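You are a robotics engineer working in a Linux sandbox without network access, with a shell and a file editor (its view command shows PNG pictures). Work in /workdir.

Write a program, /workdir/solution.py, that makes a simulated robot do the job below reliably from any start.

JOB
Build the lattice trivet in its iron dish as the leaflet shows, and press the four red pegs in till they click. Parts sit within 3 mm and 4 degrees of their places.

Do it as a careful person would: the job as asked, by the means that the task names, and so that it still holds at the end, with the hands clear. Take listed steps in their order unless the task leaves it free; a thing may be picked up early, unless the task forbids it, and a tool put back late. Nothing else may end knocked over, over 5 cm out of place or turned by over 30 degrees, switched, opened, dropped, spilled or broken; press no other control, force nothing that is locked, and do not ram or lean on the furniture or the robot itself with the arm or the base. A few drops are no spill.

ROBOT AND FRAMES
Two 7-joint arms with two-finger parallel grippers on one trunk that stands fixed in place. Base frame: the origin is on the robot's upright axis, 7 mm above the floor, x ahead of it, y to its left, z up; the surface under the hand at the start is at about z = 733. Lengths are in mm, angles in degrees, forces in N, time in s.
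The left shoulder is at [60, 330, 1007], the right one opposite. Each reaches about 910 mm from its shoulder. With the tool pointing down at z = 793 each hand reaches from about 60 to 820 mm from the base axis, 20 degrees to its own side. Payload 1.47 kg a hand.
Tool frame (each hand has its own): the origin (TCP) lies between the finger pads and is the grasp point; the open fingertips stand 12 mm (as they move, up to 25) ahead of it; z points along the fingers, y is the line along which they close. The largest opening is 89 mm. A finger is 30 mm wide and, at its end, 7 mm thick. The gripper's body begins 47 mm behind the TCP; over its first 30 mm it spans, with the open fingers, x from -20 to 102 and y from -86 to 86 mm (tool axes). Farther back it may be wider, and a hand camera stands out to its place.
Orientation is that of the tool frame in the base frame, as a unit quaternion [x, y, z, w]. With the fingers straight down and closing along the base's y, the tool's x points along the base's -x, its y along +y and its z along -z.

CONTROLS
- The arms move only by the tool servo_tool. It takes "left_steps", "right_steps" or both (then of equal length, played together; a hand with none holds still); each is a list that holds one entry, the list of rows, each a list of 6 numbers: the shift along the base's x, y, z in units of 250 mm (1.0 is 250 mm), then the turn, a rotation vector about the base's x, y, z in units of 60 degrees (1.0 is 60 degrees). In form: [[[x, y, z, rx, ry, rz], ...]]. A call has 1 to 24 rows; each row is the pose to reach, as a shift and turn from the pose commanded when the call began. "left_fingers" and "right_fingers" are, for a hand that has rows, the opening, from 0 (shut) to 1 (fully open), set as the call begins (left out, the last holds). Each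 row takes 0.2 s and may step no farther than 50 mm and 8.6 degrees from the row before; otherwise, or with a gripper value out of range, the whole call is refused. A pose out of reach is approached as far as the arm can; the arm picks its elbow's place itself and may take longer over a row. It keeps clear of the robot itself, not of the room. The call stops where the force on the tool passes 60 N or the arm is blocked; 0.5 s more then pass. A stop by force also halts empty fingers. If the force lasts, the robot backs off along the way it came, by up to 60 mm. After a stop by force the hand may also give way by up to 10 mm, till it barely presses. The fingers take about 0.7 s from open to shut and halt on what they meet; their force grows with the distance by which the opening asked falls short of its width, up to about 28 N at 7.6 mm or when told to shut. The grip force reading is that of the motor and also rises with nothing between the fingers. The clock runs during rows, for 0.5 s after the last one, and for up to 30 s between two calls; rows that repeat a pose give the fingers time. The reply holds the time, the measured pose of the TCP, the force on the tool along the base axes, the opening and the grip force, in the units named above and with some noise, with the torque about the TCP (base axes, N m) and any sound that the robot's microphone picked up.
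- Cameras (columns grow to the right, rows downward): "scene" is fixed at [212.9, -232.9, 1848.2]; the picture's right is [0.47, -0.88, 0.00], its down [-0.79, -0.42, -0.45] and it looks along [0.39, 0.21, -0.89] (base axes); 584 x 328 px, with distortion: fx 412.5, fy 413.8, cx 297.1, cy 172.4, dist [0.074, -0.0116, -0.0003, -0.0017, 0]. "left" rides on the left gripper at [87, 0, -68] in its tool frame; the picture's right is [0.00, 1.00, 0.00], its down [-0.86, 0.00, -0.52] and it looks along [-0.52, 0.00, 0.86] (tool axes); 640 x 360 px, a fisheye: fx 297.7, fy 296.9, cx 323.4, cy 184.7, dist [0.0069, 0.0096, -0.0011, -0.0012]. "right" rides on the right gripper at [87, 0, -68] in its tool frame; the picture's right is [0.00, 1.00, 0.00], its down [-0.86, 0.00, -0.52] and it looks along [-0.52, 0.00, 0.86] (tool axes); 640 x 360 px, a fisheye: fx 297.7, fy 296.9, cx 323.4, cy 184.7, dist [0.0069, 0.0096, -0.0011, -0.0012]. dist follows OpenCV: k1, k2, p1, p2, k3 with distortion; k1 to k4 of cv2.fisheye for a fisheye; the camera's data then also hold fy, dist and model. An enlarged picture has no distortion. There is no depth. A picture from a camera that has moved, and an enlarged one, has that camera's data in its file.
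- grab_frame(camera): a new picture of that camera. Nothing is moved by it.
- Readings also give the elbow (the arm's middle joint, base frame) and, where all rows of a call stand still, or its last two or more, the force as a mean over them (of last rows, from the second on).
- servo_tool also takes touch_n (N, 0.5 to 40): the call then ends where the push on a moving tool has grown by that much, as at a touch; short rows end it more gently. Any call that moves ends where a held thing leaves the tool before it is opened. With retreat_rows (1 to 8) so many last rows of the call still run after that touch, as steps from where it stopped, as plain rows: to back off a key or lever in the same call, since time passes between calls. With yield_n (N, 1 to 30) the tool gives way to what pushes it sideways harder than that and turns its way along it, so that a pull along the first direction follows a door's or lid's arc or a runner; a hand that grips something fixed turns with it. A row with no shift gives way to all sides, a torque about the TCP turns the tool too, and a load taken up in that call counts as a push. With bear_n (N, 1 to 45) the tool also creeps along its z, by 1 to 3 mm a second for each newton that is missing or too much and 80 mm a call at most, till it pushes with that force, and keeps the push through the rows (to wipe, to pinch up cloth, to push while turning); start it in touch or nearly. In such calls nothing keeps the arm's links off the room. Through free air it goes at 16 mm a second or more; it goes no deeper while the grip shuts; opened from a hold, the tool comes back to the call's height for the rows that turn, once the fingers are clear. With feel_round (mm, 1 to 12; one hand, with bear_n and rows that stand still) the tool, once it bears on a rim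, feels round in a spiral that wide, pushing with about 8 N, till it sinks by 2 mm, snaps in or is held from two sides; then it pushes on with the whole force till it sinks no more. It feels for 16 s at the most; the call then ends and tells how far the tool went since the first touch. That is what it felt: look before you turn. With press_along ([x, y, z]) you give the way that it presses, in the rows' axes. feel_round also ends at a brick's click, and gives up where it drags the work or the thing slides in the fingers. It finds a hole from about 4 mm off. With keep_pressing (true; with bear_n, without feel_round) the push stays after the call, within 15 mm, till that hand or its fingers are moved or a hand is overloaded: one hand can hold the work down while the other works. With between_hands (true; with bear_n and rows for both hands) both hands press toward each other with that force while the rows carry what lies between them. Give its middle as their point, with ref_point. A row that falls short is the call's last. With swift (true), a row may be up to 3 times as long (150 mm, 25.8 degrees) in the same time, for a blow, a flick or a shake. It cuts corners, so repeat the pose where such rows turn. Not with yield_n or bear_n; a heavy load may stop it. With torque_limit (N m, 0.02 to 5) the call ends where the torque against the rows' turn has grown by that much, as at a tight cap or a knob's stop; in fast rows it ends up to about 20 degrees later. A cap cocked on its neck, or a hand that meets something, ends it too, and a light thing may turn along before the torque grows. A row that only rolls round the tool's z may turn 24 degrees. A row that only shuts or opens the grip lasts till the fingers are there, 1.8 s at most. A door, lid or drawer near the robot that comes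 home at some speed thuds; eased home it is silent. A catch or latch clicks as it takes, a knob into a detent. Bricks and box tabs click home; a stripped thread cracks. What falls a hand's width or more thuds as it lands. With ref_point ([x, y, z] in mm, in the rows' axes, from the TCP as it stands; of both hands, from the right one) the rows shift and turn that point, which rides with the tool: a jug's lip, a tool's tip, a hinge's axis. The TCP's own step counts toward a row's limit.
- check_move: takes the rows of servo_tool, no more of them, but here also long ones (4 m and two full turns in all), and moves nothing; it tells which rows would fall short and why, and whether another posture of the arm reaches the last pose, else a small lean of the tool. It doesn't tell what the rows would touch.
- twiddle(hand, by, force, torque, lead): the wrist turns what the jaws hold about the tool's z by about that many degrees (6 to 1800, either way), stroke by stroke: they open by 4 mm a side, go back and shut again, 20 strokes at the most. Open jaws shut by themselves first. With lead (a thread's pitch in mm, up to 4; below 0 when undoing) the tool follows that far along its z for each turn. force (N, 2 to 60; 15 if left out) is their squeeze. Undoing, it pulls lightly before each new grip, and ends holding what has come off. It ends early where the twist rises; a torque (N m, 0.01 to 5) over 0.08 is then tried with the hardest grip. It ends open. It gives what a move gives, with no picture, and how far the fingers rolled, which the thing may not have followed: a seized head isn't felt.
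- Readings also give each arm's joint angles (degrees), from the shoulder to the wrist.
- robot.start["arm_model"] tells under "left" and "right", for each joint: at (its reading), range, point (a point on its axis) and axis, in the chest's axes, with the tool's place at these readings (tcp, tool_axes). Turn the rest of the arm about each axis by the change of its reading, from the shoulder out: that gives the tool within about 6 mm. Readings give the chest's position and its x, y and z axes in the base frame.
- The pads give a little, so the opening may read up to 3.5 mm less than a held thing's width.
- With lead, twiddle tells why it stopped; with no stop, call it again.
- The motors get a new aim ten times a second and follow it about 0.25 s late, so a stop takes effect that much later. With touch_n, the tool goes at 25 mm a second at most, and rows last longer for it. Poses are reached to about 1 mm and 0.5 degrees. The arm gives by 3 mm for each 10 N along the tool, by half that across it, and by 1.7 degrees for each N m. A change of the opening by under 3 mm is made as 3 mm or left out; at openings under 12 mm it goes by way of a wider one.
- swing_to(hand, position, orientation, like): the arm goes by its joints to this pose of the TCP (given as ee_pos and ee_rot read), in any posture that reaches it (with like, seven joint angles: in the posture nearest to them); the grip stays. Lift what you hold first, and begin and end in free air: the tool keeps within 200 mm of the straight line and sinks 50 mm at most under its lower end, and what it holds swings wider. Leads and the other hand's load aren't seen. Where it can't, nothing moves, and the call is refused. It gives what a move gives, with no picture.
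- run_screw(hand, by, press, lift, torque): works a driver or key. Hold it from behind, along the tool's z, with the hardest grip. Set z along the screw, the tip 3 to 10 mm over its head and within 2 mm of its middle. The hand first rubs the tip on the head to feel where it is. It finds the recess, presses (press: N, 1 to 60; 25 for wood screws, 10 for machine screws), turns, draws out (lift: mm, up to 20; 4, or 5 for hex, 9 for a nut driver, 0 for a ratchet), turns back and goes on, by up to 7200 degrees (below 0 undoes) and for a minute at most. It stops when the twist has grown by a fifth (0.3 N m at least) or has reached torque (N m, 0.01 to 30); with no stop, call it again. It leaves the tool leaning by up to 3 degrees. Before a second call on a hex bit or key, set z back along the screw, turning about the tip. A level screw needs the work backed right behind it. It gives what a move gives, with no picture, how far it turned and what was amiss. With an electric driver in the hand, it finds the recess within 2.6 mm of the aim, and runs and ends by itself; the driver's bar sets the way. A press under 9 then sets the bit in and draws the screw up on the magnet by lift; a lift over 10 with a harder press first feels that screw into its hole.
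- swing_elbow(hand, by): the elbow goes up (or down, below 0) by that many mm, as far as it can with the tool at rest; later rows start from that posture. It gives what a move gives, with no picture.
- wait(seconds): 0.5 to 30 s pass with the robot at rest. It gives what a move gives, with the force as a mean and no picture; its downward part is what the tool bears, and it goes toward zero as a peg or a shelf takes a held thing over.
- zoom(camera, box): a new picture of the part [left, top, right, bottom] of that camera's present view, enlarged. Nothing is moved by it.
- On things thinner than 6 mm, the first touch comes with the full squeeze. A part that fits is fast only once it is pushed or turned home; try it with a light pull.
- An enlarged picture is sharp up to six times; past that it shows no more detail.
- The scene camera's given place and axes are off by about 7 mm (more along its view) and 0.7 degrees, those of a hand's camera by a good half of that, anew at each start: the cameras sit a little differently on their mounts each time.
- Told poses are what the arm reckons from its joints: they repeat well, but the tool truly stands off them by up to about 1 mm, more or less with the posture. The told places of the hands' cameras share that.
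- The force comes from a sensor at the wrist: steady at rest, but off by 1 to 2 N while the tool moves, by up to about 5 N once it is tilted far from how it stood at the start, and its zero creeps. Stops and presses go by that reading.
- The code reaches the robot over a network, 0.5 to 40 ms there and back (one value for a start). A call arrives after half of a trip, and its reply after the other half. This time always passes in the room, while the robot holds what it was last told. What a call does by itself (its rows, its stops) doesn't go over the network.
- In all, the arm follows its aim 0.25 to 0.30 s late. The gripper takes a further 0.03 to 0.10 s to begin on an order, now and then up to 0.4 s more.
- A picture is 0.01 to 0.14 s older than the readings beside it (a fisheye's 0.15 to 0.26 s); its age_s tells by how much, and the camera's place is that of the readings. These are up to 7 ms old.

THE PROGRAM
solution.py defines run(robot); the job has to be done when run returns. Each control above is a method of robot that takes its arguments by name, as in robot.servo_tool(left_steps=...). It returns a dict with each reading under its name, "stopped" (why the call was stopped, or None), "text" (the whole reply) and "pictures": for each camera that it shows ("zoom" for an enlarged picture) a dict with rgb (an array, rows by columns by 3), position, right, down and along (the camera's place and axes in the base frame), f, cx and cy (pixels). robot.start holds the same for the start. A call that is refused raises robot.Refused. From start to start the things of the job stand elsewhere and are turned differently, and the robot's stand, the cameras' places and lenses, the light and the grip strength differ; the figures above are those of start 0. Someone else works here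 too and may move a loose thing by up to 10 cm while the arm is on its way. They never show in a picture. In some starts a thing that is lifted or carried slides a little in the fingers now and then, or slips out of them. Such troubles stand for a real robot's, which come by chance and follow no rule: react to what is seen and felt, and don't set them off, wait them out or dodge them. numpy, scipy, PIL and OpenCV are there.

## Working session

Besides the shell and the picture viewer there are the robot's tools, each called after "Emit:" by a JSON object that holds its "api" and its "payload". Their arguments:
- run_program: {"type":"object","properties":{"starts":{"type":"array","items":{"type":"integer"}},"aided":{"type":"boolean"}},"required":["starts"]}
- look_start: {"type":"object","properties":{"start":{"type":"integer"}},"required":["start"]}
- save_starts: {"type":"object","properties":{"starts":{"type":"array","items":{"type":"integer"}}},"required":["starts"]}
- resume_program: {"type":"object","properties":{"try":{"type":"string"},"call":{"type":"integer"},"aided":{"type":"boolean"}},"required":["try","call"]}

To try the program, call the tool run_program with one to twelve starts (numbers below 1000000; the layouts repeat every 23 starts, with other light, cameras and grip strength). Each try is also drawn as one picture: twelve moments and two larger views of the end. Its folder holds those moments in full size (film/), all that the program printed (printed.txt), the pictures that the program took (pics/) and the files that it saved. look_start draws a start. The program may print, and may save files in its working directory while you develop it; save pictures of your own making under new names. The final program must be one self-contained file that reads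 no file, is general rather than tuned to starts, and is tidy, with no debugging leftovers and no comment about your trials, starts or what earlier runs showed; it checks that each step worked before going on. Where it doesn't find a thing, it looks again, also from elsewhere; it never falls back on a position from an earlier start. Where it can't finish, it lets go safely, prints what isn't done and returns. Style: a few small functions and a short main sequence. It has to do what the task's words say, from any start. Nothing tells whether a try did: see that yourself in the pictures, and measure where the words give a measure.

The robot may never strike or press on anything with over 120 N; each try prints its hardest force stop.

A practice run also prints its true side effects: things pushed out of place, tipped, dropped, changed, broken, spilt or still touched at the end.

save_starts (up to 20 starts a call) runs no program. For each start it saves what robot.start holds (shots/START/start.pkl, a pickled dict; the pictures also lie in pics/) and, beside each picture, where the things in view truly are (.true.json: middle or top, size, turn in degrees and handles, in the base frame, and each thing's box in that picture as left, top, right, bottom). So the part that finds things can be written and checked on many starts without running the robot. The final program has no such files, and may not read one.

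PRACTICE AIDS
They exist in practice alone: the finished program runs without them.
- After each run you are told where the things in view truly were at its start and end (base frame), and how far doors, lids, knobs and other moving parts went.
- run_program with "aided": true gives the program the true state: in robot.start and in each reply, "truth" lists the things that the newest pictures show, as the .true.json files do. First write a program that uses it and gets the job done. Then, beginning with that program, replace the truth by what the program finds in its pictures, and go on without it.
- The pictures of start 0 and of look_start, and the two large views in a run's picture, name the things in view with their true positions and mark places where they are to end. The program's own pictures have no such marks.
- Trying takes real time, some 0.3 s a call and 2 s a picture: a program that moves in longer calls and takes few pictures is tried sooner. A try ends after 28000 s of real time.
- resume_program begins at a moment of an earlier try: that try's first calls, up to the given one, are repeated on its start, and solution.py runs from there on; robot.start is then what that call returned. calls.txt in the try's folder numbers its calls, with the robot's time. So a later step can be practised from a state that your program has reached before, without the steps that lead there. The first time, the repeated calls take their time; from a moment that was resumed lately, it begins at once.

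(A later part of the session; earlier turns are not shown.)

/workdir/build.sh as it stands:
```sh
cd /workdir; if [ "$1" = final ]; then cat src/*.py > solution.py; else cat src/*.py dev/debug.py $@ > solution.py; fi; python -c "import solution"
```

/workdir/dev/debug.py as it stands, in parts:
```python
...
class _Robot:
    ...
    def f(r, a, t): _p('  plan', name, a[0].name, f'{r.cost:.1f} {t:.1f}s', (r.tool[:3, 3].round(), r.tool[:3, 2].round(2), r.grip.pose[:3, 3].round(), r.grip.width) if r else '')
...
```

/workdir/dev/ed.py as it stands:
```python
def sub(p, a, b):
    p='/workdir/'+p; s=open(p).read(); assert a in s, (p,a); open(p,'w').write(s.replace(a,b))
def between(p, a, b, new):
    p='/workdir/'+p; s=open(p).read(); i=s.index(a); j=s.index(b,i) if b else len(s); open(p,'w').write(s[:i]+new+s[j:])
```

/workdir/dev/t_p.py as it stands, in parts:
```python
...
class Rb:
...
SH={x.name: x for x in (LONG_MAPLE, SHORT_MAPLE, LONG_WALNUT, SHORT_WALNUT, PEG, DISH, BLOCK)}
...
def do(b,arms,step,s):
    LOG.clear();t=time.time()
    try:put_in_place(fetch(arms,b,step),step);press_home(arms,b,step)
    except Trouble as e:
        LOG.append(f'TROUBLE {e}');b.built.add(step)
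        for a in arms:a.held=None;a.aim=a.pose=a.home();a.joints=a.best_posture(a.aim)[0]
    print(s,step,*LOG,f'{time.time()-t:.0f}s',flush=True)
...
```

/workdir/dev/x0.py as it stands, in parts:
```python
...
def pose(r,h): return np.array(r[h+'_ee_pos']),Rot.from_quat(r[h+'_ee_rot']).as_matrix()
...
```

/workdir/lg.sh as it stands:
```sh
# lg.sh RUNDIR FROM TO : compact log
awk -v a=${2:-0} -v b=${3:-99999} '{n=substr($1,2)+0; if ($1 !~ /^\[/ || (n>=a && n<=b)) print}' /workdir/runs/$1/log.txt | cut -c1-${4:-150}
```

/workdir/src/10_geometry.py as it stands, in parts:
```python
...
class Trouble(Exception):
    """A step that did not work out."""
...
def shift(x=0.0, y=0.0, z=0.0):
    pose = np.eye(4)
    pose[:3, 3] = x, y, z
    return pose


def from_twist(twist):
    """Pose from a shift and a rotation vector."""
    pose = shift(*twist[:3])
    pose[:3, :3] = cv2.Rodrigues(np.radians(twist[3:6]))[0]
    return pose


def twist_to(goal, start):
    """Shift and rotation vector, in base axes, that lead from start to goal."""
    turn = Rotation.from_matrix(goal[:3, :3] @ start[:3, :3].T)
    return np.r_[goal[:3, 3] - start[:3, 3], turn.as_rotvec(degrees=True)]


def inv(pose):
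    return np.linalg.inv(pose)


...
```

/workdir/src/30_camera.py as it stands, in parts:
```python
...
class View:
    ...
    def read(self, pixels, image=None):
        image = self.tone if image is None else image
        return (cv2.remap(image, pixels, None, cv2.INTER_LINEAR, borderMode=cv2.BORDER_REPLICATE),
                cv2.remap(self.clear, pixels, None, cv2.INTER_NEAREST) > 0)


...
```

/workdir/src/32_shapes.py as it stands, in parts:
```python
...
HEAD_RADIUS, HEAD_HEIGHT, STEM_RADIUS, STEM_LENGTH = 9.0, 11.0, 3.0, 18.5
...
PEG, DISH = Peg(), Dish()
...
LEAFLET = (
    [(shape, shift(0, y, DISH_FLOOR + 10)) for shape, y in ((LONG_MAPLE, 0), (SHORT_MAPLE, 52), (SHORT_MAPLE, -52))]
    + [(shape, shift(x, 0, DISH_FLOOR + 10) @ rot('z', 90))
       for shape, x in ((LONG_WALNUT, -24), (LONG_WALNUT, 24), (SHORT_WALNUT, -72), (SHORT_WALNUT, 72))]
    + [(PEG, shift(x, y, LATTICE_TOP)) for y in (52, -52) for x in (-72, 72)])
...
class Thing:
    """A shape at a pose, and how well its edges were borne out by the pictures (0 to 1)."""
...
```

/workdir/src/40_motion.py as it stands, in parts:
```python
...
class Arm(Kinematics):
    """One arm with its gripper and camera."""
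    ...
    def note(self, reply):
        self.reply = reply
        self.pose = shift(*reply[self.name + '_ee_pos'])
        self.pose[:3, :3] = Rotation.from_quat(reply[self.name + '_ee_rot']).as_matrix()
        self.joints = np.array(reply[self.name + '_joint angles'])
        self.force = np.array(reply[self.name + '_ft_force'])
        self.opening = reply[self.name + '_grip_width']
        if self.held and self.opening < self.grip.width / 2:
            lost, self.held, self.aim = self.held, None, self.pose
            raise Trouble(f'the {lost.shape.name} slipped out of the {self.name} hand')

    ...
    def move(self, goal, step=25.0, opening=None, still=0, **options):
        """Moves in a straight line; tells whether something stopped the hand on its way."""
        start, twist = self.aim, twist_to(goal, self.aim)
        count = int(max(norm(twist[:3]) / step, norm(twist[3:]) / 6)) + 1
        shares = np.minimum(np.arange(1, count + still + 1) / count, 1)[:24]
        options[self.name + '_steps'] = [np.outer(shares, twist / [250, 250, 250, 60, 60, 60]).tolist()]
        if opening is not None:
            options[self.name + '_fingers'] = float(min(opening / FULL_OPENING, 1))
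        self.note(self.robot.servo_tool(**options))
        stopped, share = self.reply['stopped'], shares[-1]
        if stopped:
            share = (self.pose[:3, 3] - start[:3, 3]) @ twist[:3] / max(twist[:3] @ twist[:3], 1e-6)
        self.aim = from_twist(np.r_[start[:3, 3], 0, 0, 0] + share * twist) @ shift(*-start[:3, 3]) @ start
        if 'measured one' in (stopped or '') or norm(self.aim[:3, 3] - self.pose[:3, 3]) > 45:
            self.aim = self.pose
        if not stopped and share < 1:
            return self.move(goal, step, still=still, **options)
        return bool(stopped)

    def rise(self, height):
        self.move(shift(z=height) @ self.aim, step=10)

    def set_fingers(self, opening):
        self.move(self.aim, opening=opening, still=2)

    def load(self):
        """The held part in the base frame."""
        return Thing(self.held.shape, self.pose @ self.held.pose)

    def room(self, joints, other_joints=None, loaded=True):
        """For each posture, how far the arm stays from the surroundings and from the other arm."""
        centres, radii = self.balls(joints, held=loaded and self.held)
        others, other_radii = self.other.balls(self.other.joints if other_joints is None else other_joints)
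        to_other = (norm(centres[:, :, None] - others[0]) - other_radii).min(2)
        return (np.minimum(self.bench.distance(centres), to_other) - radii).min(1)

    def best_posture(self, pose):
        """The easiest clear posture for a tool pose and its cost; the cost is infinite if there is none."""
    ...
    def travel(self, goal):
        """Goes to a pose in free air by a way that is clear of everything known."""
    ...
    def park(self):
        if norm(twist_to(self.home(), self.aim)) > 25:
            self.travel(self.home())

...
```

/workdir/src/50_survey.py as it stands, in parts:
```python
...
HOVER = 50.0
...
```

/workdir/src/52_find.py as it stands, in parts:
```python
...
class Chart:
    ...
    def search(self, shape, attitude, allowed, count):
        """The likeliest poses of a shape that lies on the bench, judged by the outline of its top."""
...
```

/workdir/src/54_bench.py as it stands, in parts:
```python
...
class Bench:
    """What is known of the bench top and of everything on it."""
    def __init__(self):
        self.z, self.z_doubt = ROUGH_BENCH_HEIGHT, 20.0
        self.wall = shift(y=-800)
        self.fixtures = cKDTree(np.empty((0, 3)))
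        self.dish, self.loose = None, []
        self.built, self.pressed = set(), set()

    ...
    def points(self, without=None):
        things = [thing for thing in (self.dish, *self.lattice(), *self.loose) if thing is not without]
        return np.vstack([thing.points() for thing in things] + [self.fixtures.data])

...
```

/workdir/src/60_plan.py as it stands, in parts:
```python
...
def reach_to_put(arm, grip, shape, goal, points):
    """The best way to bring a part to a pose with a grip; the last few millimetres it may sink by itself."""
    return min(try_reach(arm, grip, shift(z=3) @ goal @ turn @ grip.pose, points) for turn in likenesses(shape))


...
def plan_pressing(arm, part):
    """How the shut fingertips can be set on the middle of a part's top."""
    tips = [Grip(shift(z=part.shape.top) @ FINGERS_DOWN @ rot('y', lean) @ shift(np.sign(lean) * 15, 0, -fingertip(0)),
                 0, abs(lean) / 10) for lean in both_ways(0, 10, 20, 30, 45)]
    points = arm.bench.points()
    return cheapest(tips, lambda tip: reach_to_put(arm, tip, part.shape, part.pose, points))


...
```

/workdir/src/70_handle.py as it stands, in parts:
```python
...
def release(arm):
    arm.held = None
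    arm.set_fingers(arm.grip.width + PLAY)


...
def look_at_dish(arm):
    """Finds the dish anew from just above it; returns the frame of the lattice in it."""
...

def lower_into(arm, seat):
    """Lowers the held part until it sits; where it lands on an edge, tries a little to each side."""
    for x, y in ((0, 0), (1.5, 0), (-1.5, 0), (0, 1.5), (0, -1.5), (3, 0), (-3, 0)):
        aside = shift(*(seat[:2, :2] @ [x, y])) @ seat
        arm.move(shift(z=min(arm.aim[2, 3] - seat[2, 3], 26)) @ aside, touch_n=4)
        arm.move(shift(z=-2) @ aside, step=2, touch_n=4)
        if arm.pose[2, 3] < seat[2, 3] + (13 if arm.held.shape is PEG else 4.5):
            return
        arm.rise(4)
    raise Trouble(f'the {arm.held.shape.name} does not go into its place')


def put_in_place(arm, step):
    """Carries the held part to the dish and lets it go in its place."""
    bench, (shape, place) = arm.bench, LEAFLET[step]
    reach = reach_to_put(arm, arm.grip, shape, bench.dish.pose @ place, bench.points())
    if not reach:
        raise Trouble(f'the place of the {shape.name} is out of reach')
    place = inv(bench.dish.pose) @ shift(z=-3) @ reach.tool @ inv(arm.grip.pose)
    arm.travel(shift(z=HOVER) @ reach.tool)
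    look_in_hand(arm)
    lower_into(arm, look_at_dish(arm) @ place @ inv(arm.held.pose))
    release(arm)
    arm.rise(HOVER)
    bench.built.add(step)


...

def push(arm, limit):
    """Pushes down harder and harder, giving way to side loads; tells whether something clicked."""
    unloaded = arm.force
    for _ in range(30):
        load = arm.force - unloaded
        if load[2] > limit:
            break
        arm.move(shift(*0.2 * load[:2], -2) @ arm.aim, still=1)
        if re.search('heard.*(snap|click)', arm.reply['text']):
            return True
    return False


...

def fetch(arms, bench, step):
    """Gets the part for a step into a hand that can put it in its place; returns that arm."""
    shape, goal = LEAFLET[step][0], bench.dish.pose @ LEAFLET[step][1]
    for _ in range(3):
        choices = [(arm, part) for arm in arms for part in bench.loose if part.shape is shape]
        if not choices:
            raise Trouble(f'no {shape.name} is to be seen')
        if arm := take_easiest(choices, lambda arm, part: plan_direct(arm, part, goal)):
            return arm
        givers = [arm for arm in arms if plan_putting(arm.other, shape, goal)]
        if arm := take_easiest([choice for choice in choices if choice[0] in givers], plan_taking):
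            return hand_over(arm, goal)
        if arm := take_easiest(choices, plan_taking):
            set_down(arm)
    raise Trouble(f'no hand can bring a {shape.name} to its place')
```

```bash
cd /workdir && sed -i 's/if ($1 !~ \/^\\\[\/ || (n>=a && n<=b)) print/if ($1 ~ \/^\\[\/) m=n; if (m>=a \&\& m<=b) print/' lg.sh && cat lg.sh && bash lg.sh 017_start6 684 706 150; cat > solution.py <<'E'
import numpy as np
def run(robot):
    def show(r): print(r['right_ee_pos'], r['right_ft_force'], r['right_moment'], r['stopped'], [l for l in r['text'].splitlines() if not l.startswith(('left','right','chest','truth'))])
    show(robot.start)
    show(robot.servo_tool(right_steps=[[[0]*6]*4], bear_n=4, feel_round=3, press_along=[0,0,-1]))
    show(robot.servo_tool(right_steps=[[[0]*6]*2], right_fingers=0.3))
E
```

```text
# lg.sh RUNDIR FROM TO : compact log
awk -v a=${2:-0} -v b=${3:-99999} '{n=substr($1,2)+0; if ($1 ~ /^\[/) m=n; if (m>=a && m<=b) print}' /workdir/runs/$1/log.txt | cut -c1-${4:-150}
[684 t1120]   fit 79 look_at_dish dish 11 m=0.64 [ 0.3 -0.8  1.  -0.   0.  -0.2] err [-0.6 -0.2  0.8  0.4]
[684 t1120]   fit 80 look_at_dish long maple slat 10 m=0.72 [ 0.1 -0.   0.  -0.   0.  -0. ] err [-0.5 -1.1  1.4  0.4]
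[685 t1122]     servo r {'touch_n': 4} [712.7 -49.3 812.2] F [0.5 0.5 0.2] w 17.5  
[686 t1124]     servo r {'touch_n': 4} [713.1 -49.4 801.3] F [ 0.3 -0.1  0.1] w 17.5  the force on the tool change
[687 t1125]     servo r  [713.  -49.3 804.9] F [ 0.5 -0.2  0.3] w 17.5  
[688 t1126]     servo r {'touch_n': 4} [714.3 -48.8 805.4] F [ 0.2 -0.2  0.2] w 17.5  
[689 t1127]     servo r {'touch_n': 4} [714.2 -48.4 802.7] F [0.2 0.2 0.7] w 17.5  the force on the tool change
[690 t1128]     servo r  [714.2 -48.6 806.6] F [0.5 0.3 0.4] w 17.5  
[691 t1129]     servo r {'touch_n': 4} [711.6 -49.7 806.4] F [0.3 0.1 0.5] w 17.5  
[692 t1131]     servo r {'touch_n': 4} [712.5 -49.7 798.2] F [0.7 0.1 1.4] w 17.5  the force on the tool change
[693 t1132]     servo r {'right_fingers': 29} [712.  -49.9 797.9] F [0.4 0.2 0.3] w 28.5  
[694 t1134]     servo r  [712.  -49.7 847.2] F [0.3 0.  0. ] w 28.5  
[694 t1134] >> press_home [10]
[695 t1135]     swing r  [712.5 -49.4 847.1] F [0.4 0.  0.6] w 28.5 [23 62  0 42  0 76 -5] 
[696 t1137]     servo r {'right_fingers': 0} [712.6 -49.3 846.3] F [0.4 0.  0.2] w 0.0  
[698 t1138]   fit 81 look_at_dish dish 12 m=0.61 [ 0.1  0.1  1.  -0.1  0.1  0. ] err [-0.5 -0.1  0.8  0.5]
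[698 t1138]   fit 82 look_at_dish long maple slat 11 m=0.65 [ 0.  0.  0.  0.  0. -0.] err [-0.5 -1.1  1.3  0.5]
[699 t1140]     servo r {'touch_n': 4} [712.2 -49.3 824. ] F [0.2 0.2 0.1] w 0.0  
[700 t1142]     servo r {'touch_n': 3} [712.6 -49.1 808.8] F [ 0.8 -0.4  1.1] w 0.0  the force on the tool change
[701 t1143]     servo r  [712.8 -49.1 808.7] F [ 0.4 -0.6  3.1] w 0.0  
[702 t1144]     servo r  [713.4 -49.1 808.9] F [-0.3 -0.8  5.3] w 0.0  
[703 t1145]     servo r  [713.6 -50.2 808.3] F [ 0.3 -1.2  7.5] w 0.0  
[704 t1146]     servo r  [713.8 -50.1 808.3] F [ 0.  -1.8  9.9] w 0.0  
[705 t1147]     servo r  [714.1 -50.4 808.2] F [-0.5 -1.7 11.9] w 0.0  
[706 t1148]     servo r  [714.4 -50.5 808.3] F [-0.8 -1.8 13.1] w 0.0  
```

Emit:
{"api": "resume_program", "payload": {"try": "017_start6", "call": 346}}

```text
start 6: the program ran to its end; ended at 585 s after 2 calls; force stops 0; side effects: tv dish is still touched; picture: runs/018_start6/film.png
truly, at the start (base frame, mm): short maple slat middle [552.0, 174.0, 741.0], turned -92.0 degrees; long maple slat middle [660.0, 203.0, 741.0], turned -93.0 degrees; short maple slat middle [487.0, 263.0, 741.0], turned 67.0 degrees; short walnut slat middle [356.0, -283.0, 741.0], turned 74.0 degrees; long walnut slat middle [543.0, -406.0, 741.0], turned -92.0 degrees; long walnut slat middle [775.0, -434.0, 741.0], turned -94.0 degrees; short walnut slat middle [633.0, -389.0, 741.0], turned 69.0 degrees; red peg middle [773.0, 47.0, 746.0], turned -109.0 degrees; red peg middle [878.0, 91.0, 746.0], turned -88.0 degrees; red peg middle [699.0, 320.0, 746.0], turned 115.0 degrees; red peg middle [587.0, 215.0, 746.0], turned 140.0 degrees; trivet dish middle [659.0, -120.0, 740.0], turned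 -92.0 degrees; setting wheel middle [560.0, 403.0, 736.0], turned -92.0 degrees; mill crank middle [627.0, 419.0, 748.0], turned -92.0 degrees; peg block middle [727.0, 169.0, 749.0], turned -92.0 degrees; thumb nut middle [560.0, 460.0, 738.0], turned -92.0 degrees
truly, at the end (base frame, mm): short maple slat middle [607.0, -117.0, 748.0], turned -92.0 degrees; long maple slat middle [659.0, -118.0, 748.0], turned -92.0 degrees; short maple slat middle [711.0, -120.0, 748.0], turned 88.0 degrees; short walnut slat middle [657.0, -190.0, 748.0], turned -2.0 degrees; long walnut slat middle [658.0, -142.0, 748.0], turned 178.0 degrees; long walnut slat middle [660.0, -94.0, 748.0], turned 178.0 degrees; short walnut slat middle [661.0, -46.0, 748.0], turned -2.0 degrees; red peg middle [773.0, 47.0, 746.0], turned -109.0 degrees; red peg middle [878.0, 91.0, 746.0], turned -88.0 degrees; red peg middle [699.0, 320.0, 746.0], turned 115.0 degrees; red peg middle [587.0, 215.0, 746.0], turned 140.0 degrees; trivet dish middle [659.0, -120.0, 740.0], turned -92.0 degrees; peg block middle [727.0, 169.0, 749.0], turned -92.0 degrees; leaflet middle [932.0, -148.0, 864.0], turned -90.0 degrees; thumb nut middle [562.0, 516.0, 738.0], turned -92.0 degrees; thumb nut middle [560.0, 460.0, 738.0], turned -92.0 degrees
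[686.4, -48.1, 778.3] [0.2, -0.3, 0.2] [0.05, 0.06, 0.01] stopped in row 12 (right hand): the force on the tool changed by as much as was asked; the commanded pose now lies on the row's line, as far along as the tool got ['time: 580.8', "stopped in row 12 (right hand): the force on the tool changed by as much as was asked; the commanded pose now lies on the row's line, as far along as the tool got"]
[686.1, -48.0, 769.5] [0.0, -0.1, 0.9] [-0.01, 0.03, 0.0] stopped in row 4 (right hand): it sank and bears again, or is held from two sides; the commanded pose is now the measured one ['time: 584.0', 'the right tool went since the first touch: [-0.5, -0.3, -8.9]', 'stopped in row 4 (right hand): it sank and bears again, or is held from two sides; the commanded pose is now the measured one']
[685.9, -47.6, 769.9] [0.3, 1.4, 0.8] [0.04, 0.06, 0.02] None ['time: 585.1']
```

```bash
cd /workdir && cat > dev/presses.py <<'E'
import re,sys
for d in sys.argv[1:]:
    out=[];cur=None
    for l in open(d+'/log.txt'):
        m=re.search(r'>> press_home \[(\d+)\]',l)
        if m: cur=[] if int(m[1])>6 else None
        elif cur is not None:
            m=re.search(r'servo (.).*\[([-\d. ]+)\] F \[([-\d. ]+)\]',l)
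            if m: cur.append((float(m[2].split()[2]),float(m[3].split()[2]),'force on' in l))
            if l.startswith('PRESS'):
                zend=min(c[0] for c in cur); f=max(cur,key=lambda c:c[1]); t=[c for c in cur if c[2]]
                out.append(f'touch+{t[0][0]-zend if t else -1:.1f} max{f[1]:.0f}N@{f[0]-zend:.1f} {l.split()[2][0]}{float(l.split()[3]):.1f}');cur=None
    print(d[-8:],' | '.join(out))
E
python dev/presses.py runs/017_*
```

```text
7_start0 touch+10.5 max16N@4.0 T1.0 | touch+9.0 max16N@4.4 T3.0 | touch+8.5 max10N@0.0 T2.6 | touch+9.4 max15N@0.1 T2.6
7_start1 touch+13.4 max39N@10.2 T-0.2 | touch+13.3 max18N@4.6 T0.7 | touch+12.4 max29N@0.0 T0.5 | touch+13.5 max27N@4.8 T1.1
7_start2 touch+9.7 max12N@1.7 T1.0 | touch+10.7 max13N@0.0 T2.5 | touch+9.1 max17N@2.7 T1.9 | touch+9.6 max15N@3.3 T2.3
7_start3 touch+5.4 max7N@0.0 T1.1 | touch+5.6 max8N@2.4 T0.9 | touch+10.2 max10N@4.3 T2.0 | touch+6.1 max10N@0.0 T1.9
7_start5 touch+10.2 max17N@3.7 T1.9 | touch+11.4 max22N@3.4 T0.6 | touch+11.8 max17N@2.4 T2.6 | touch+7.9 max35N@0.7 F4.5 | touch+4.7 max16N@0.0 T1.0
7_start6 touch+9.0 max16N@3.4 T2.2 | touch+12.8 max19N@4.9 T1.4 | touch+12.5 max17N@4.9 T0.7 | touch+5.5 max38N@4.9 F8.8 | touch+7.0 max28N@4.2 T1.0
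```

```bash
cd /workdir && python - <<'E'
exec(open('dev/ed.py').read())
p='src/70_handle.py'
between(p,"def lower_into(","def put_in_place(",'''def lower_into(arm, seat):
    """Lowers the held part until it sits; where it lands on an edge, feels round and tries a little to each side."""
    force, proud = (12, 8) if arm.held.shape is PEG else (4, 3.5)
    for x, y in ((0, 0), (3, 0), (-3, 0), (0, 3), (0, -3)):
        aside = shift(*(seat[:2, :2] @ [x, y])) @ seat
        arm.move(shift(z=26) @ aside, touch_n=4)
        arm.move(shift(z=-4) @ aside, step=2, touch_n=4)
        if arm.pose[2, 3] > seat[2, 3] + 1.5:
            arm.bear(force, feel_round=3)
        if arm.pose[2, 3] < seat[2, 3] + proud:
            return
        arm.rise(seat[2, 3] + 26 - arm.aim[2, 3])
    raise Trouble(f'the {arm.held.shape.name} does not go into its place')


''')
between(p,"def push(","def fetch(",'''def push_till_click(arm):
    """Pushes down harder and harder until a click is heard, then eases off, all the while giving way to side loads."""
    unloaded, forces = arm.force, []
    for force in (8, 15, 22, 29, 35, 40, 45, 45, 45, 45):
        last = arm.bench.click_heard
        arm.bear(force, aside=0.3 * (arm.force - unloaded)[:2])
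        forces.append(force)
        if last:
            break
    for force in (forces[-1] / 2, 2):
        arm.bear(force, aside=0.3 * (arm.force - unloaded)[:2])


def press_home(arms, bench, step):
    """Presses a part down with the shut fingers: a slat must then lie at its height, and a peg must have clicked."""
    shape, place = LEAFLET[step]
    reach = min(plan_pressing(arm, Thing(shape, bench.dish.pose @ place)) for arm in arms)
    if not reach:
        raise Trouble(f'no hand can press on the {shape.name}')
    arm, on_top = reach.arm, inv(bench.dish.pose) @ shift(z=-3) @ reach.tool
    arm.other.park()
    arm.travel(shift(z=HOVER) @ reach.tool)
    arm.set_fingers(0)
    home = look_at_dish(arm) @ on_top
    arm.move(shift(z=30) @ home, touch_n=4)
    if arm.move(shift(z=-5) @ home, step=3, touch_n=3):
        push_till_click(arm) if shape is PEG else arm.bear(6)
    proud = arm.pose[2, 3] - home[2, 3]
    arm.rise(HOVER)
    print('PRESS', step, bench.click_heard, proud)
    if not -3.5 < proud < (STEM_LENGTH - 3 if shape is PEG else 2.7):
        bench.built.remove(step)
        raise Trouble(f'the {shape.name} is not in its place')
    if shape is PEG and not bench.click_heard:
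        raise Trouble('a peg did not click')
    bench.click_heard = False
    bench.pressed.add(step)


''')
p='src/40_motion.py'
sub(p,'''        if self.held and self.opening''','''        self.bench.click_heard |= bool(re.search('heard.*(snap|click)', reply['text']))
        if self.held and self.opening''')
sub(p,'''    def set_fingers(''','''    def bear(self, force, aside=(0, 0), **options):
        """Bears down with a force on what the hand touches."""
        self.move(shift(*aside) @ self.aim, still=8, bear_n=force, press_along=[0, 0, -1], **options)
        self.aim = shift(z=self.pose[2, 3] - self.aim[2, 3]) @ self.aim

    def set_fingers(''')
sub(p,"self.pose[:3, 3]) > 45:","self.pose[:3, 3]) > 20:")
sub('src/54_bench.py',"self.built, self.pressed = set(), set()","self.built, self.pressed, self.click_heard = set(), set(), False")
E
python -c "
import pickle;print(pickle.load(open('/workdir/shots/0/start.pkl','rb')).keys())"; ls runs/017_start6/state* runs/017_start1/state* | tr '\n' ' '; grep "fetch" runs/017_start[16]/log.txt | grep "\[7\]"
```

```text
dict_keys(['stopped', 'text', 'time', 'left_ee_pos', 'left_ee_rot', 'left_ft_force', 'left_moment', 'left_grip_width', 'left_gripper_force', 'left_joint angles', 'left_elbow', 'right_ee_pos', 'right_ee_rot', 'right_ft_force', 'right_moment', 'right_grip_width', 'right_gripper_force', 'right_joint angles', 'right_elbow', 'chest position', 'chest axes', 'pictures', 'arm_model'])
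runs/017_start1/state100.txt runs/017_start1/state128.txt runs/017_start1/state156.txt runs/017_start1/state184.txt runs/017_start1/state216.txt runs/017_start1/state244.txt runs/017_start1/state272.txt runs/017_start1/state340.txt runs/017_start1/state403.txt runs/017_start1/state479.txt runs/017_start1/state70.txt runs/017_start6/state102.txt runs/017_start6/state173.txt runs/017_start6/state204.txt runs/017_start6/state233.txt runs/017_start6/state267.txt runs/017_start6/state296.txt runs/017_start6/state330.txt runs/017_start6/state436.txt runs/017_start6/state465.txt runs/017_start6/state525.txt runs/017_start6/state588.txt runs/017_start6/state651.txt runs/017_start6/state73.txt runs/017_start1/log.txt:[272 t438] >> fetch [7]
runs/017_start6/log.txt:[465 t766] >> fetch [7]
```

```bash
cd /workdir && python - <<'E'
exec(open('dev/ed.py').read())
sub('src/40_motion.py','''@ self.aim, step=10)
''','''@ self.aim, step=10)
        self.aim = self.pose
''')
E
cat > dev/drop.py <<'E'
_put = put_in_place
_rng = None
def put_in_place(arm, step):
    """forced drops over the dish: all parts from DROP_FROM on are dropped, then one survey"""
    global _rng
    _rng = _rng or np.random.default_rng(int(arm.bench.z * 1000))
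    if step < _FROM(arm.bench): return _put(arm, step)
    bench, (shape, place) = arm.bench, LEAFLET[step]
    reach = reach_to_put(arm, arm.grip, shape, bench.dish.pose @ place, bench.points())
    for _ in range(20):
        k = _rng.uniform(0, 0.45 if shape is not PEG else 0.15)
        g = shift(z=HOVER) @ reach.tool
        tw = k * twist_to(arm.aim, g) + _rng.normal(size=6) * [4, 4, 0, 0, 0, 8]
        g = shift(*g[:3, 3]) @ from_twist(tw) @ shift(*-g[:3, 3]) @ g
        try: arm.travel(g); break
        except Trouble: pass
    release(arm); arm.rise(30)
    if shape is PEG and step < 10: return
    raise Trouble('forced drop')
_ph = press_home
def press_home(arms, bench, step):
    if step in bench.built: _ph(arms, bench, step)
_FROM = lambda b: 7
_sv0 = survey
def survey(arms, bench, offset):
    again = bench.dish is not None and len(bench.built) >= 7
    _sv0(arms, bench, offset)
    if again: raise SystemError('stop')
E
bash build.sh
```

```text
(no output)
```

Emit:
{"api": "run_program", "payload": {"starts": [7,8,9,10,11,24], "aided": true}}

```text
start 7: the program ran to its end; ended at 837 s after 457 calls; force stops 0; side effects: none; picture: runs/019_start7/film.png
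truly, at the start (base frame, mm): short maple slat middle [461.0, 195.0, 747.0], turned -105.0 degrees; long maple slat middle [624.0, 177.0, 747.0], turned -92.0 degrees; short maple slat middle [545.0, 322.0, 747.0], turned 173.0 degrees; short walnut slat middle [434.0, -390.0, 747.0], turned 77.0 degrees; long walnut slat middle [531.0, -420.0, 747.0], turned -72.0 degrees; long walnut slat middle [715.0, -447.0, 747.0], turned 119.0 degrees; short walnut slat middle [399.0, -211.0, 747.0], turned 29.0 degrees; red peg middle [737.0, 178.0, 751.0], turned -163.0 degrees; red peg middle [530.0, 64.0, 751.0], turned -121.0 degrees; red peg middle [374.0, 1.0, 751.0], turned -11.0 degrees; red peg middle [518.0, 166.0, 751.0], turned -153.0 degrees; trivet dish middle [625.0, -113.0, 745.0], turned -92.0 degrees; peg block middle [693.0, 175.0, 748.0], turned -92.0 degrees; setting wheel middle [528.0, 410.0, 742.0], turned -92.0 degrees; mill crank middle [594.0, 425.0, 753.0], turned -92.0 degrees; thumb nut middle [527.0, 467.0, 743.0], turned -92.0 degrees
truly, at the end (base frame, mm): short maple slat middle [677.0, -114.0, 754.0], turned -91.0 degrees; long maple slat middle [625.0, -113.0, 754.0], turned -91.0 degrees; short maple slat middle [573.0, -112.0, 754.0], turned 89.0 degrees; short walnut slat middle [627.0, -41.0, 754.0], turned -2.0 degrees; long walnut slat middle [625.0, -137.0, 754.0], turned 178.0 degrees; long walnut slat middle [626.0, -89.0, 754.0], turned -2.0 degrees; short walnut slat middle [623.0, -185.0, 754.0], turned -2.0 degrees; red peg middle [679.0, -43.0, 761.0], turned 101.0 degrees; red peg middle [575.0, -40.0, 761.0], turned 46.0 degrees; red peg middle [675.0, -187.0, 761.0], turned -90.0 degrees; red peg middle [571.0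, -184.0, 761.0], turned 24.0 degrees; thumb nut middle [527.0, 467.0, 743.0], turned -92.0 degrees; thumb nut middle [529.0, 523.0, 743.0], turned -92.0 degrees; thumb nut middle [531.0, 579.0, 743.0], turned -92.0 degrees; setting wheel middle [528.0, 410.0, 742.0], turned -92.0 degrees; burr spindle middle [597.0, 536.0, 802.0], turned -92.0 degrees
Done: the lattice is built and all four pegs have clicked.
[456 t837] END cpu 163

start 8: the program ran to its end; ended at 881 s after 477 calls; force stops 0; side effects: none; picture: runs/019_start8/film.png
truly, at the start (base frame, mm): short maple slat middle [452.0, 255.0, 742.0], turned -49.0 degrees; long maple slat middle [636.0, 267.0, 742.0], turned -91.0 degrees; short maple slat middle [584.0, 247.0, 742.0], turned -80.0 degrees; short walnut slat middle [649.0, -374.0, 742.0], turned -85.0 degrees; long walnut slat middle [571.0, -309.0, 742.0], turned -94.0 degrees; long walnut slat middle [812.0, -321.0, 742.0], turned 33.0 degrees; short walnut slat middle [451.0, -263.0, 742.0], turned -54.0 degrees; red peg middle [740.0, 190.0, 747.0], turned -106.0 degrees; red peg middle [758.0, 388.0, 747.0], turned 82.0 degrees; red peg middle [507.0, -99.0, 747.0], turned 40.0 degrees; red peg middle [808.0, 364.0, 747.0], turned -93.0 degrees; trivet dish middle [659.0, -18.0, 741.0], turned -85.0 degrees; setting wheel middle [504.0, 490.0, 737.0], turned -85.0 degrees; mill crank middle [568.0, 513.0, 748.0], turned -85.0 degrees; thumb nut middle [497.0, 547.0, 738.0], turned -85.0 degrees
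truly, at the end (base frame, mm): short maple slat middle [608.0, -22.0, 749.0], turned -85.0 degrees; long maple slat middle [659.0, -18.0, 749.0], turned -85.0 degrees; short maple slat middle [711.0, -14.0, 749.0], turned -85.0 degrees; short walnut slat middle [653.0, 54.0, 749.0], turned 5.0 degrees; long walnut slat middle [661.0, -42.0, 749.0], turned -175.0 degrees; long walnut slat middle [657.0, 6.0, 749.0], turned 5.0 degrees; short walnut slat middle [665.0, -90.0, 749.0], turned 5.0 degrees; red peg middle [705.0, 58.0, 756.0], turned 140.0 degrees; red peg middle [601.0, 49.0, 756.0], turned 45.0 degrees; red peg middle [614.0, -94.0, 756.0], turned 28.0 degrees; red peg middle [717.0, -85.0, 756.0], turned 9.0 degrees; setting wheel middle [504.0, 490.0, 737.0], turned -85.0 degrees; thumb nut middle [497.0, 547.0, 738.0], turned -85.0 degrees; thumb nut middle [492.0, 603.0, 738.0], turned -85.0 degrees; mill crank middle [568.0, 513.0, 748.0], turned -85.0 degrees; burr spindle middle [559.0, 623.0, 797.0], turned -85.0 degrees
Done: the lattice is built and all four pegs have clicked.
[476 t881] END cpu 175

start 9: the program ran to its end; ended at 875 s after 473 calls; force stops 0; side effects: none; picture: runs/019_start9/film.png
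truly, at the start (base frame, mm): short maple slat middle [429.0, 221.0, 751.0], turned -43.0 degrees; long maple slat middle [612.0, 238.0, 751.0], turned -89.0 degrees; short maple slat middle [549.0, 255.0, 751.0], turned 106.0 degrees; short walnut slat middle [566.0, -317.0, 751.0], turned -86.0 degrees; long walnut slat middle [494.0, -345.0, 751.0], turned -91.0 degrees; long walnut slat middle [716.0, -354.0, 751.0], turned 151.0 degrees; short walnut slat middle [391.0, -270.0, 751.0], turned -95.0 degrees; red peg middle [786.0, 296.0, 756.0], turned 39.0 degrees; red peg middle [491.0, -9.0, 756.0], turned 18.0 degrees; red peg middle [766.0, 185.0, 756.0], turned 44.0 degrees; red peg middle [744.0, 341.0, 756.0], turned -119.0 degrees; thumb nut middle [503.0, 632.0, 748.0], turned -89.0 degrees; thumb nut middle [504.0, 576.0, 748.0], turned -89.0 degrees; thumb nut middle [503.0, 688.0, 748.0], turned -89.0 degrees; burr spindle middle [572.0, 592.0, 807.0], turned -89.0 degrees; thumb nut middle [505.0, 520.0, 748.0], turned -89.0 degrees
truly, at the end (base frame, mm): short maple slat middle [678.0, -54.0, 758.0], turned -89.0 degrees; long maple slat middle [626.0, -55.0, 758.0], turned -89.0 degrees; short maple slat middle [574.0, -56.0, 758.0], turned 91.0 degrees; short walnut slat middle [627.0, -127.0, 758.0], turned 1.0 degrees; long walnut slat middle [626.0, -79.0, 758.0], turned -179.0 degrees; long walnut slat middle [625.0, -31.0, 758.0], turned -179.0 degrees; short walnut slat middle [624.0, 17.0, 758.0], turned -179.0 degrees; red peg middle [572.0, 15.0, 765.0], turned -110.0 degrees; red peg middle [676.0, 18.0, 765.0], turned -166.0 degrees; red peg middle [680.0, -126.0, 765.0], turned -116.0 degrees; red peg middle [576.0, -129.0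, 765.0], turned 45.0 degrees; thumb nut middle [505.0, 520.0, 748.0], turned -89.0 degrees; setting wheel middle [508.0, 463.0, 746.0], turned -89.0 degrees; thumb nut middle [504.0, 576.0, 748.0], turned -89.0 degrees; burr spindle middle [572.0, 592.0, 807.0], turned -89.0 degrees; thumb nut middle [503.0, 632.0, 748.0], turned -89.0 degrees
Done: the lattice is built and all four pegs have clicked.
[472 t875] END cpu 171

start 10: the program ran to its end; ended at 851 s after 461 calls; force stops 0; side effects: none; picture: runs/019_start10/film.png
truly, at the start (base frame, mm): short maple slat middle [462.0, -108.0, 756.0], turned 104.0 degrees; long maple slat middle [386.0, 92.0, 756.0], turned -104.0 degrees; short maple slat middle [644.0, 112.0, 756.0], turned -88.0 degrees; short walnut slat middle [408.0, -311.0, 756.0], turned -106.0 degrees; long walnut slat middle [384.0, -477.0, 756.0], turned -37.0 degrees; long walnut slat middle [713.0, -482.0, 756.0], turned 97.0 degrees; short walnut slat middle [615.0, -503.0, 756.0], turned -76.0 degrees; red peg middle [685.0, 25.0, 760.0], turned 111.0 degrees; red peg middle [775.0, 37.0, 760.0], turned -178.0 degrees; red peg middle [851.0, 85.0, 760.0], turned 25.0 degrees; red peg middle [474.0, 62.0, 760.0], turned -176.0 degrees; thumb nut middle [598.0, 514.0, 752.0], turned -95.0 degrees; thumb nut middle [593.0, 458.0, 752.0], turned -95.0 degrees; thumb nut middle [602.0, 570.0, 752.0], turned -95.0 degrees; thumb nut middle [588.0, 402.0, 752.0], turned -95.0 degrees; burr spindle middle [662.0, 467.0, 811.0], turned -95.0 degrees
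truly, at the end (base frame, mm): short maple slat middle [603.0, -174.0, 763.0], turned 84.0 degrees; long maple slat middle [654.0, -180.0, 763.0], turned -96.0 degrees; short maple slat middle [706.0, -186.0, 763.0], turned -96.0 degrees; short walnut slat middle [662.0, -108.0, 763.0], turned 173.0 degrees; long walnut slat middle [657.0, -156.0, 763.0], turned -6.0 degrees; long walnut slat middle [652.0, -203.0, 763.0], turned -6.0 degrees; short walnut slat middle [647.0, -251.0, 763.0], turned -6.0 degrees; red peg middle [611.0, -102.0, 770.0], turned -177.0 degrees; red peg middle [715.0, -114.0, 770.0], turned 126.0 degrees; red peg middle [698.0, -257.0, 770.0], turned -123.0 degrees; red peg middle [595.0, -245.0, 770.0], turned 63.0 degrees; thumb nut middle [593.0, 458.0, 752.0], turned -95.0 degrees; thumb nut middle [598.0, 514.0, 752.0], turned -95.0 degrees; thumb nut middle [588.0, 402.0, 752.0], turned -95.0 degrees; thumb nut middle [602.0, 570.0, 752.0], turned -95.0 degrees; setting wheel middle [585.0, 345.0, 751.0], turned -95.0 degrees
Done: the lattice is built and all four pegs have clicked.
[460 t852] END cpu 151

start 11: the program ran to its end; ended at 1169 s after 634 calls; force stops 0; side effects: none; picture: runs/019_start11/film.png
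truly, at the start (base frame, mm): short maple slat middle [393.0, 95.0, 754.0], turned 43.0 degrees; long maple slat middle [644.0, 172.0, 754.0], turned -93.0 degrees; short maple slat middle [539.0, 167.0, 754.0], turned -97.0 degrees; short walnut slat middle [583.0, -379.0, 754.0], turned -82.0 degrees; long walnut slat middle [706.0, -425.0, 754.0], turned 50.0 degrees; long walnut slat middle [426.0, -287.0, 754.0], turned 97.0 degrees; short walnut slat middle [507.0, -462.0, 754.0], turned 100.0 degrees; red peg middle [867.0, 195.0, 759.0], turned 22.0 degrees; red peg middle [608.0, 98.0, 759.0], turned -44.0 degrees; red peg middle [672.0, 119.0, 753.0], turned 74.0 degrees; red peg middle [820.0, 294.0, 759.0], turned 16.0 degrees; thumb nut middle [564.0, 632.0, 751.0], turned -93.0 degrees; thumb nut middle [561.0, 576.0, 751.0], turned -93.0 degrees; thumb nut middle [558.0, 520.0, 751.0], turned -93.0 degrees; ring burr middle [631.0, 613.0, 758.0], turned -93.0 degrees; burr spindle middle [626.0, 531.0, 810.0], turned -93.0 degrees
truly, at the end (base frame, mm): short maple slat middle [587.0, -116.0, 761.0], turned 87.0 degrees; long maple slat middle [639.0, -119.0, 761.0], turned -93.0 degrees; short maple slat middle [691.0, -122.0, 761.0], turned -93.0 degrees; short walnut slat middle [635.0, -190.0, 761.0], turned -3.0 degrees; long walnut slat middle [637.0, -143.0, 761.0], turned -3.0 degrees; long walnut slat middle [640.0, -95.0, 761.0], turned 177.0 degrees; short walnut slat middle [643.0, -47.0, 761.0], turned 177.0 degrees; red peg middle [687.0, -193.0, 768.0], turned -114.0 degrees; red peg middle [583.0, -187.0, 768.0], turned -108.0 degrees; red peg middle [694.0, -49.0, 768.0], turned 107.0 degrees; red peg middle [591.0, -43.0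, 768.0], turned -19.0 degrees; thumb nut middle [555.0, 464.0, 751.0], turned -93.0 degrees; thumb nut middle [558.0, 520.0, 751.0], turned -93.0 degrees; setting wheel middle [554.0, 407.0, 749.0], turned -93.0 degrees; thumb nut middle [561.0, 576.0, 751.0], turned -93.0 degrees; burr spindle middle [626.0, 531.0, 810.0], turned -93.0 degrees
[104 t211] TROUBLE the short maple slat is no longer where it was
[349 t646] TROUBLE the left arm has no clear way to [406. 107. 909.]
Done: the lattice is built and all four pegs have clicked.
[633 t1169] END cpu 231

start 24: the program ran to its end; ended at 1121 s after 625 calls; force stops 0; side effects: none; picture: runs/019_start24/film.png
truly, at the start (base frame, mm): short maple slat middle [595.0, 42.0, 757.0], turned 85.0 degrees; long maple slat middle [693.0, 10.0, 757.0], turned -100.0 degrees; short maple slat middle [492.0, -19.0, 757.0], turned -103.0 degrees; short walnut slat middle [532.0, -583.0, 757.0], turned -78.0 degrees; long walnut slat middle [386.0, -443.0, 757.0], turned -38.0 degrees; long walnut slat middle [750.0, -592.0, 757.0], turned 23.0 degrees; short walnut slat middle [627.0, -591.0, 757.0], turned -101.0 degrees; red peg middle [874.0, -10.0, 762.0], turned 164.0 degrees; red peg middle [638.0, 87.0, 762.0], turned 140.0 degrees; red peg middle [866.0, 16.0, 762.0], turned -144.0 degrees; red peg middle [468.0, -194.0, 762.0], turned 149.0 degrees; thumb nut middle [703.0, 469.0, 754.0], turned -101.0 degrees; thumb nut middle [692.0, 414.0, 754.0], turned -101.0 degrees; thumb nut middle [681.0, 359.0, 754.0], turned -101.0 degrees; ring burr middle [767.0, 441.0, 761.0], turned -101.0 degrees; burr spindle middle [751.0, 360.0, 813.0], turned -101.0 degrees
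truly, at the end (base frame, mm): short maple slat middle [720.0, -295.0, 764.0], turned 79.0 degrees; long maple slat middle [669.0, -285.0, 764.0], turned -101.0 degrees; short maple slat middle [618.0, -275.0, 764.0], turned -101.0 degrees; short walnut slat middle [655.0, -356.0, 764.0], turned -11.0 degrees; long walnut slat middle [664.0, -309.0, 764.0], turned -11.0 degrees; long walnut slat middle [673.0, -262.0, 764.0], turned -11.0 degrees; short walnut slat middle [682.0, -214.0, 764.0], turned -11.0 degrees; red peg middle [733.0, -224.0, 771.0], turned -100.0 degrees; red peg middle [706.0, -366.0, 771.0], turned 80.0 degrees; red peg middle [631.0, -205.0, 771.0], turned 122.0 degrees; red peg middle [604.0, -346.0, 771.0], turned -114.0 degrees; thumb nut middle [692.0, 414.0, 754.0], turned -101.0 degrees; thumb nut middle [703.0, 469.0, 754.0], turned -101.0 degrees; thumb nut middle [681.0, 359.0, 754.0], turned -101.0 degrees; thumb nut middle [670.0, 304.0, 754.0], turned -101.0 degrees; trivet dish middle [669.0, -285.0, 756.0], turned -101.0 degrees
[284 t530] TROUBLE the red peg slipped out of the right hand
[458 t841] TROUBLE the red peg slipped out of the left hand
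Done: the lattice is built and all four pegs have clicked.
[624 t1121] END judge 1.2 mm 0.0 deg pegs z [0.8 0.8 0.8 0.8]
[624 t1121] END cpu 206
```

```bash
cd /workdir; python dev/presses.py runs/019_*; bash lg.sh 019_start11 338 352 170 | grep -v plan_direct;  bash lg.sh 019_start24 278 285 150; bash lg.sh 019_start24 452 459 150; grep -h "red peg \[" runs/019_start24/log.txt | cut -c1-120
```

```text
_start10 touch+0.2 max9N@0.0 T1.1 | touch+5.8 max36N@0.0 T1.1 | touch+0.5 max8N@0.3 T1.5 | touch+5.5 max35N@0.0 T0.5
_start11 touch+5.6 max29N@0.1 T0.5 | touch+6.2 max34N@0.1 T-0.2 | touch+6.4 max40N@0.2 T1.0 | touch+6.3 max35N@0.2 T-0.2
_start24 touch+0.4 max9N@0.0 T-0.1 | touch+6.5 max15N@0.1 T-0.1 | touch+0.4 max9N@0.1 T-0.2 | touch+0.8 max8N@0.2 T-0.2
9_start7 touch+3.7 max23N@0.2 T1.0 | touch+0.2 max8N@0.2 T1.5 | touch+0.2 max8N@0.2 T1.9 | touch+1.1 max8N@0.2 T2.0
9_start8 touch+6.0 max35N@0.0 T0.8 | touch+5.9 max29N@0.0 T0.5 | touch+6.5 max40N@0.0 T1.9 | touch+6.5 max40N@0.0 T0.7
9_start9 touch+5.5 max28N@0.0 T1.4 | touch+5.9 max34N@0.1 T1.3 | touch+6.3 max28N@0.0 T0.9 | touch+5.3 max29N@0.1 T1.4
[338 t624]     servo r {'touch_n': 4} [607.5  97.5 815.1] F [-0.1  0.4  0.4] w 16.8  
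[339 t626]     servo r {'touch_n': 4} [607.4  97.6 785.2] F [-0.1  0.3  0.2] w 16.8  
[340 t627]     servo r {'right_fingers': 0} [607.3  97.6 785.2] F [0.  0.4 0.3] w 6.0  
[341 t629]     servo r  [607.4  97.3 835.1] F [-0.1  0.1  0.1] w 6.0  
[341 t629] >> hand_over []
[343 t630]   fit 44 look_in_hand red peg 1 m=0.95 [-1.1  0.1  0.2  0.  -2.6  0. ] err [-1.  -1.5  0.3 88.9]
[343 t630]   plan plan_meeting right 6.2 8.3s (array([452.,   9., 906.]), array([-0.48,  0.88, -0.06]), array([-0., -3., 28.]), 18.0)
[344 t640]     swing r  [555.5 -10.1 871.6] F [0.3 0.3 0.5] w 6.0 [21 45  4 69 21 86 -4] 
[345 t641]     swing r  [503.  -40.  895.8] F [-0.2  0.7  0.2] w 6.0 [ 8 41  7 84 42 95  4] 
[346 t642]     swing r  [451.2   8.6 905.7] F [-0.3  0.8 -0.6] w 6.0 [  4  36  10 108  71  92   5] 
[348 t643]   fit 45 look_in_hand red peg 1 m=0.96 [ 0.2  0.   0.2  0.  -0.4  0. ] err [-0.6 -0.7  0.7 -2.3]
[349 t646]     servo l {'left_fingers': 40} [380.  494.4 975. ] F [-0.7  0.4  0.2] w 40.0  
[349 t646] TROUBLE the left arm has no clear way to [406. 107. 909.]
Setback: the left arm has no clear way to [406. 107. 909.].
[349 t646] >> free_hands []
[351 t648] >> set_down []
[352 t650]     swing r  [416.3  39.9 887.5] F [0.2 0.7 0.8] w 6.0 [26 29  6 95 32 81  7] 
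[278 t518]     servo r {'right_fingers': 29} [460.5 -51.1 910.5] F [ 3.1 -1.2  1.5] w 28.9  
[279 t521]     servo r {'touch_n': 4} [459.1  -0.6 906.9] F [ 3.2 -1.1  1.4] w 28.9  
[280 t522]     servo r {'right_fingers': 0} [459.1  -0.7 907. ] F [ 3.1 -1.2  1.7] w 17.6  
[281 t523]     servo l {'left_fingers': 17} [459.9  54.6 908.2] F [ 0.8 -0.1  0.5] w 16.8  
[282 t525]     servo l  [460.1 104.4 908.7] F [0.8 0.  0.5] w 16.8  
[283 t528]     swing l  [379.5 495.6 977.8] F [0.2 0.4 0.4] w 16.8 [-26 -22  -2 137   0  65 -27] 
[283 t528] >> put_in_place [7]
[284 t530]     swing r  [ 507.5 -115.7  902. ] F [ 2.8 -0.7  0.7] w 0.0 [  6  23  -5 113  62  83 -38] the held thing left the tool
[284 t530] SOUND ['heard: thud']
[284 t530] TROUBLE the red peg slipped out of the right hand
Setback: the red peg slipped out of the right hand.
[284 t530] >> free_hands []
[453 t833]   peg_at 64 m=0.73 [479.56  -0.67 756.36] [ 0.89 -0.46 -0.  ] [-0.8  0.1  0.4 88.1]
[454 t835]     servo l {'left_fingers': 17} [461.8   9.  826.5] F [0.3 0.7 0.7] w 16.8  
[455 t836]     servo l {'touch_n': 4} [461.6   9.4 805.9] F [0.4 0.2 1. ] w 16.8  
[456 t838]     servo l {'touch_n': 4} [461.3   9.2 776.5] F [0.3 0.5 0.6] w 16.8  
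[457 t840]     servo l {'left_fingers': 0} [461.3   9.2 776.4] F [0.1 0.4 0.8] w 5.9  
[458 t841]     servo l  [461.1   9.2 826.4] F [0.1 0.3 0.8] w 0.0  
[458 t841] TROUBLE the red peg slipped out of the left hand
Setback: the red peg slipped out of the left hand.
[458 t841] >> free_hands []
[70 t128]       red peg [638.  87. 759.] 1 [-0. -0. -1.] m=0.84 [-0.2  0.2  0.6 40.7]
[70 t128]       red peg [866.  16. 759.] 1 [ 0.  0. -1.] m=0.80 [  0.1  -0.5   0.6 -35. ]
[70 t128]       red peg [ 468. -193.  759.] 1 [-0. -0. -1.] m=0.80 [-0.2  0.9  1.  32.2]
[70 t128]       red peg [874. -11. 759.] 2 [ 0.  0. -1.] m=0.78 [ 0.2 -0.8  0.5 17.7]
[350 t611]       red peg [ 468. -193.  759.] 1 [-0. -0. -1.] m=0.82 [-0.2  0.9  1.  32.2]
[350 t611]       red peg [866.  16. 759.] 0 [ 0.  0. -1.] m=0.81 [  0.1  -0.5   0.6 -35.7]
[350 t611]       red peg [874. -11. 759.] -1 [ 0.  0. -1.] m=0.79 [ 0.3 -0.7  0.7 15.3]
[350 t611]       red peg [480.  -0. 757.] 152 [-1. -0. -0.] m=0.79 [-0.3  0.5  0.5 84.5]
[525 t925]       red peg [469.   5. 759.] 1 [-0.  0. -1.] m=0.81 [-0.5 -0.2  0.6 37.6]
[525 t925]       red peg [874. -11. 759.] 0 [ 0.  0. -1.] m=0.80 [ 0.3 -0.8  0.6 16.2]
```

```bash
cd /workdir && cat >> dev/t_p.py <<'E'
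def from_state(f,s):
    global fit
    R_=eval(open(f).read());b=Bench();b.z,b.wall,b.built=R_['z'],np.array(R_['wall']),R_['built'];b.pressed=set(b.built)
    th=lambda t:Thing(SH[t[0]],np.array(t[1]))
    b.fixtures=cKDTree(np.array(R_['fix'],float));b.dish=th(R_['dish']);b.loose=list(map(th,R_['loose']));fit=lambda t,*a,**k:t[0]
    rb=Rb();rb.start=pickle.load(open(f'/workdir/shots/{s%23}/start.pkl','rb'))
    arms=L,R=Arm(rb,'left',b),Arm(rb,'right',b);L.other,R.other=R,L
    for a in arms:a.aim=a.pose=a.home();a.joints=a.best_posture(a.aim)[0]
    return b,arms
E
ls runs/019_start11/state3*; cat > /tmp/d.py <<'E'
exec(open('/workdir/dev/t_p.py').read())
b,arms=from_state(sorted(glob.glob('/workdir/runs/019_start11/state3*'))[-1],11)
_w=Arm.way_is_clear
def w(a,st):
    path=np.vstack([np.linspace(x,y,8) for x,y in zip([a.joints]+st,st)]);print(a.name,st[-1].round(),a.room(path).round());return _w(a,st)
Arm.way_is_clear=w
do(b,arms,7,11)
E
OMP_NUM_THREADS=1 python /tmp/d.py | cut -c1-200 | head -20
```

```text
runs/019_start11/state306.txt
runs/019_start11/state332.txt
right [38. 56.  0. 55. -0. 69. -7.] [ 76.  72.  77.  97. 131. 126.  83.  32.]
right [ 18.  22.  -5. 132.  98.  85.  -4.] [15. -2. -3. 10. 33. 29. 28. 27.]
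right [ 18.  22.  -5. 132.  98.  85.  -4.] [15. 15. 17. 21. 27. 35. 45. 57. 57. 59. 63. 68. 73. 79. 75. 71. 71. 65. 59. 54. 48. 41. 34. 27.]
left [  1.  21.  -6. 134.  82.  93.  85.] [171. 137. 116. 105.  75.  56.  53.  50.]
right [-10. -29.  -0. 143.  -0.  66. -10.] [29. 57. 84. 76. 70. 69. 73. 76.]
left [ 41.  60.   2.  46.   6.  68. -53.] [61. 25. 10. 19. 25. 14. 16. 34.]
left [ 41.  60.   2.  46.   6.  68. -53.] [61. 54. 49. 44. 41. 39. 39. 40. 40. 42. 45. 50. 57. 64. 74. 84. 84. 82. 77. 73. 69. 66. 63. 61. 61. 54. 48. 43. 39. 36. 35. 34.]
left [-28. -21.   1. 137.   0.  64. -28.] [ 42.  88. 126. 157. 178. 188. 185. 171.]
right [ 16.  20.  -0. 109.   0.  51.   4.] [76. 75. 72. 74. 81. 92. 85. 56.]
11 7 take r [608.  98.] c0.0 lean0 x0 meet c6.0 8s [442.   6. 906.] lean10 r~3^164 l~4^160 press c2.0 22s
```

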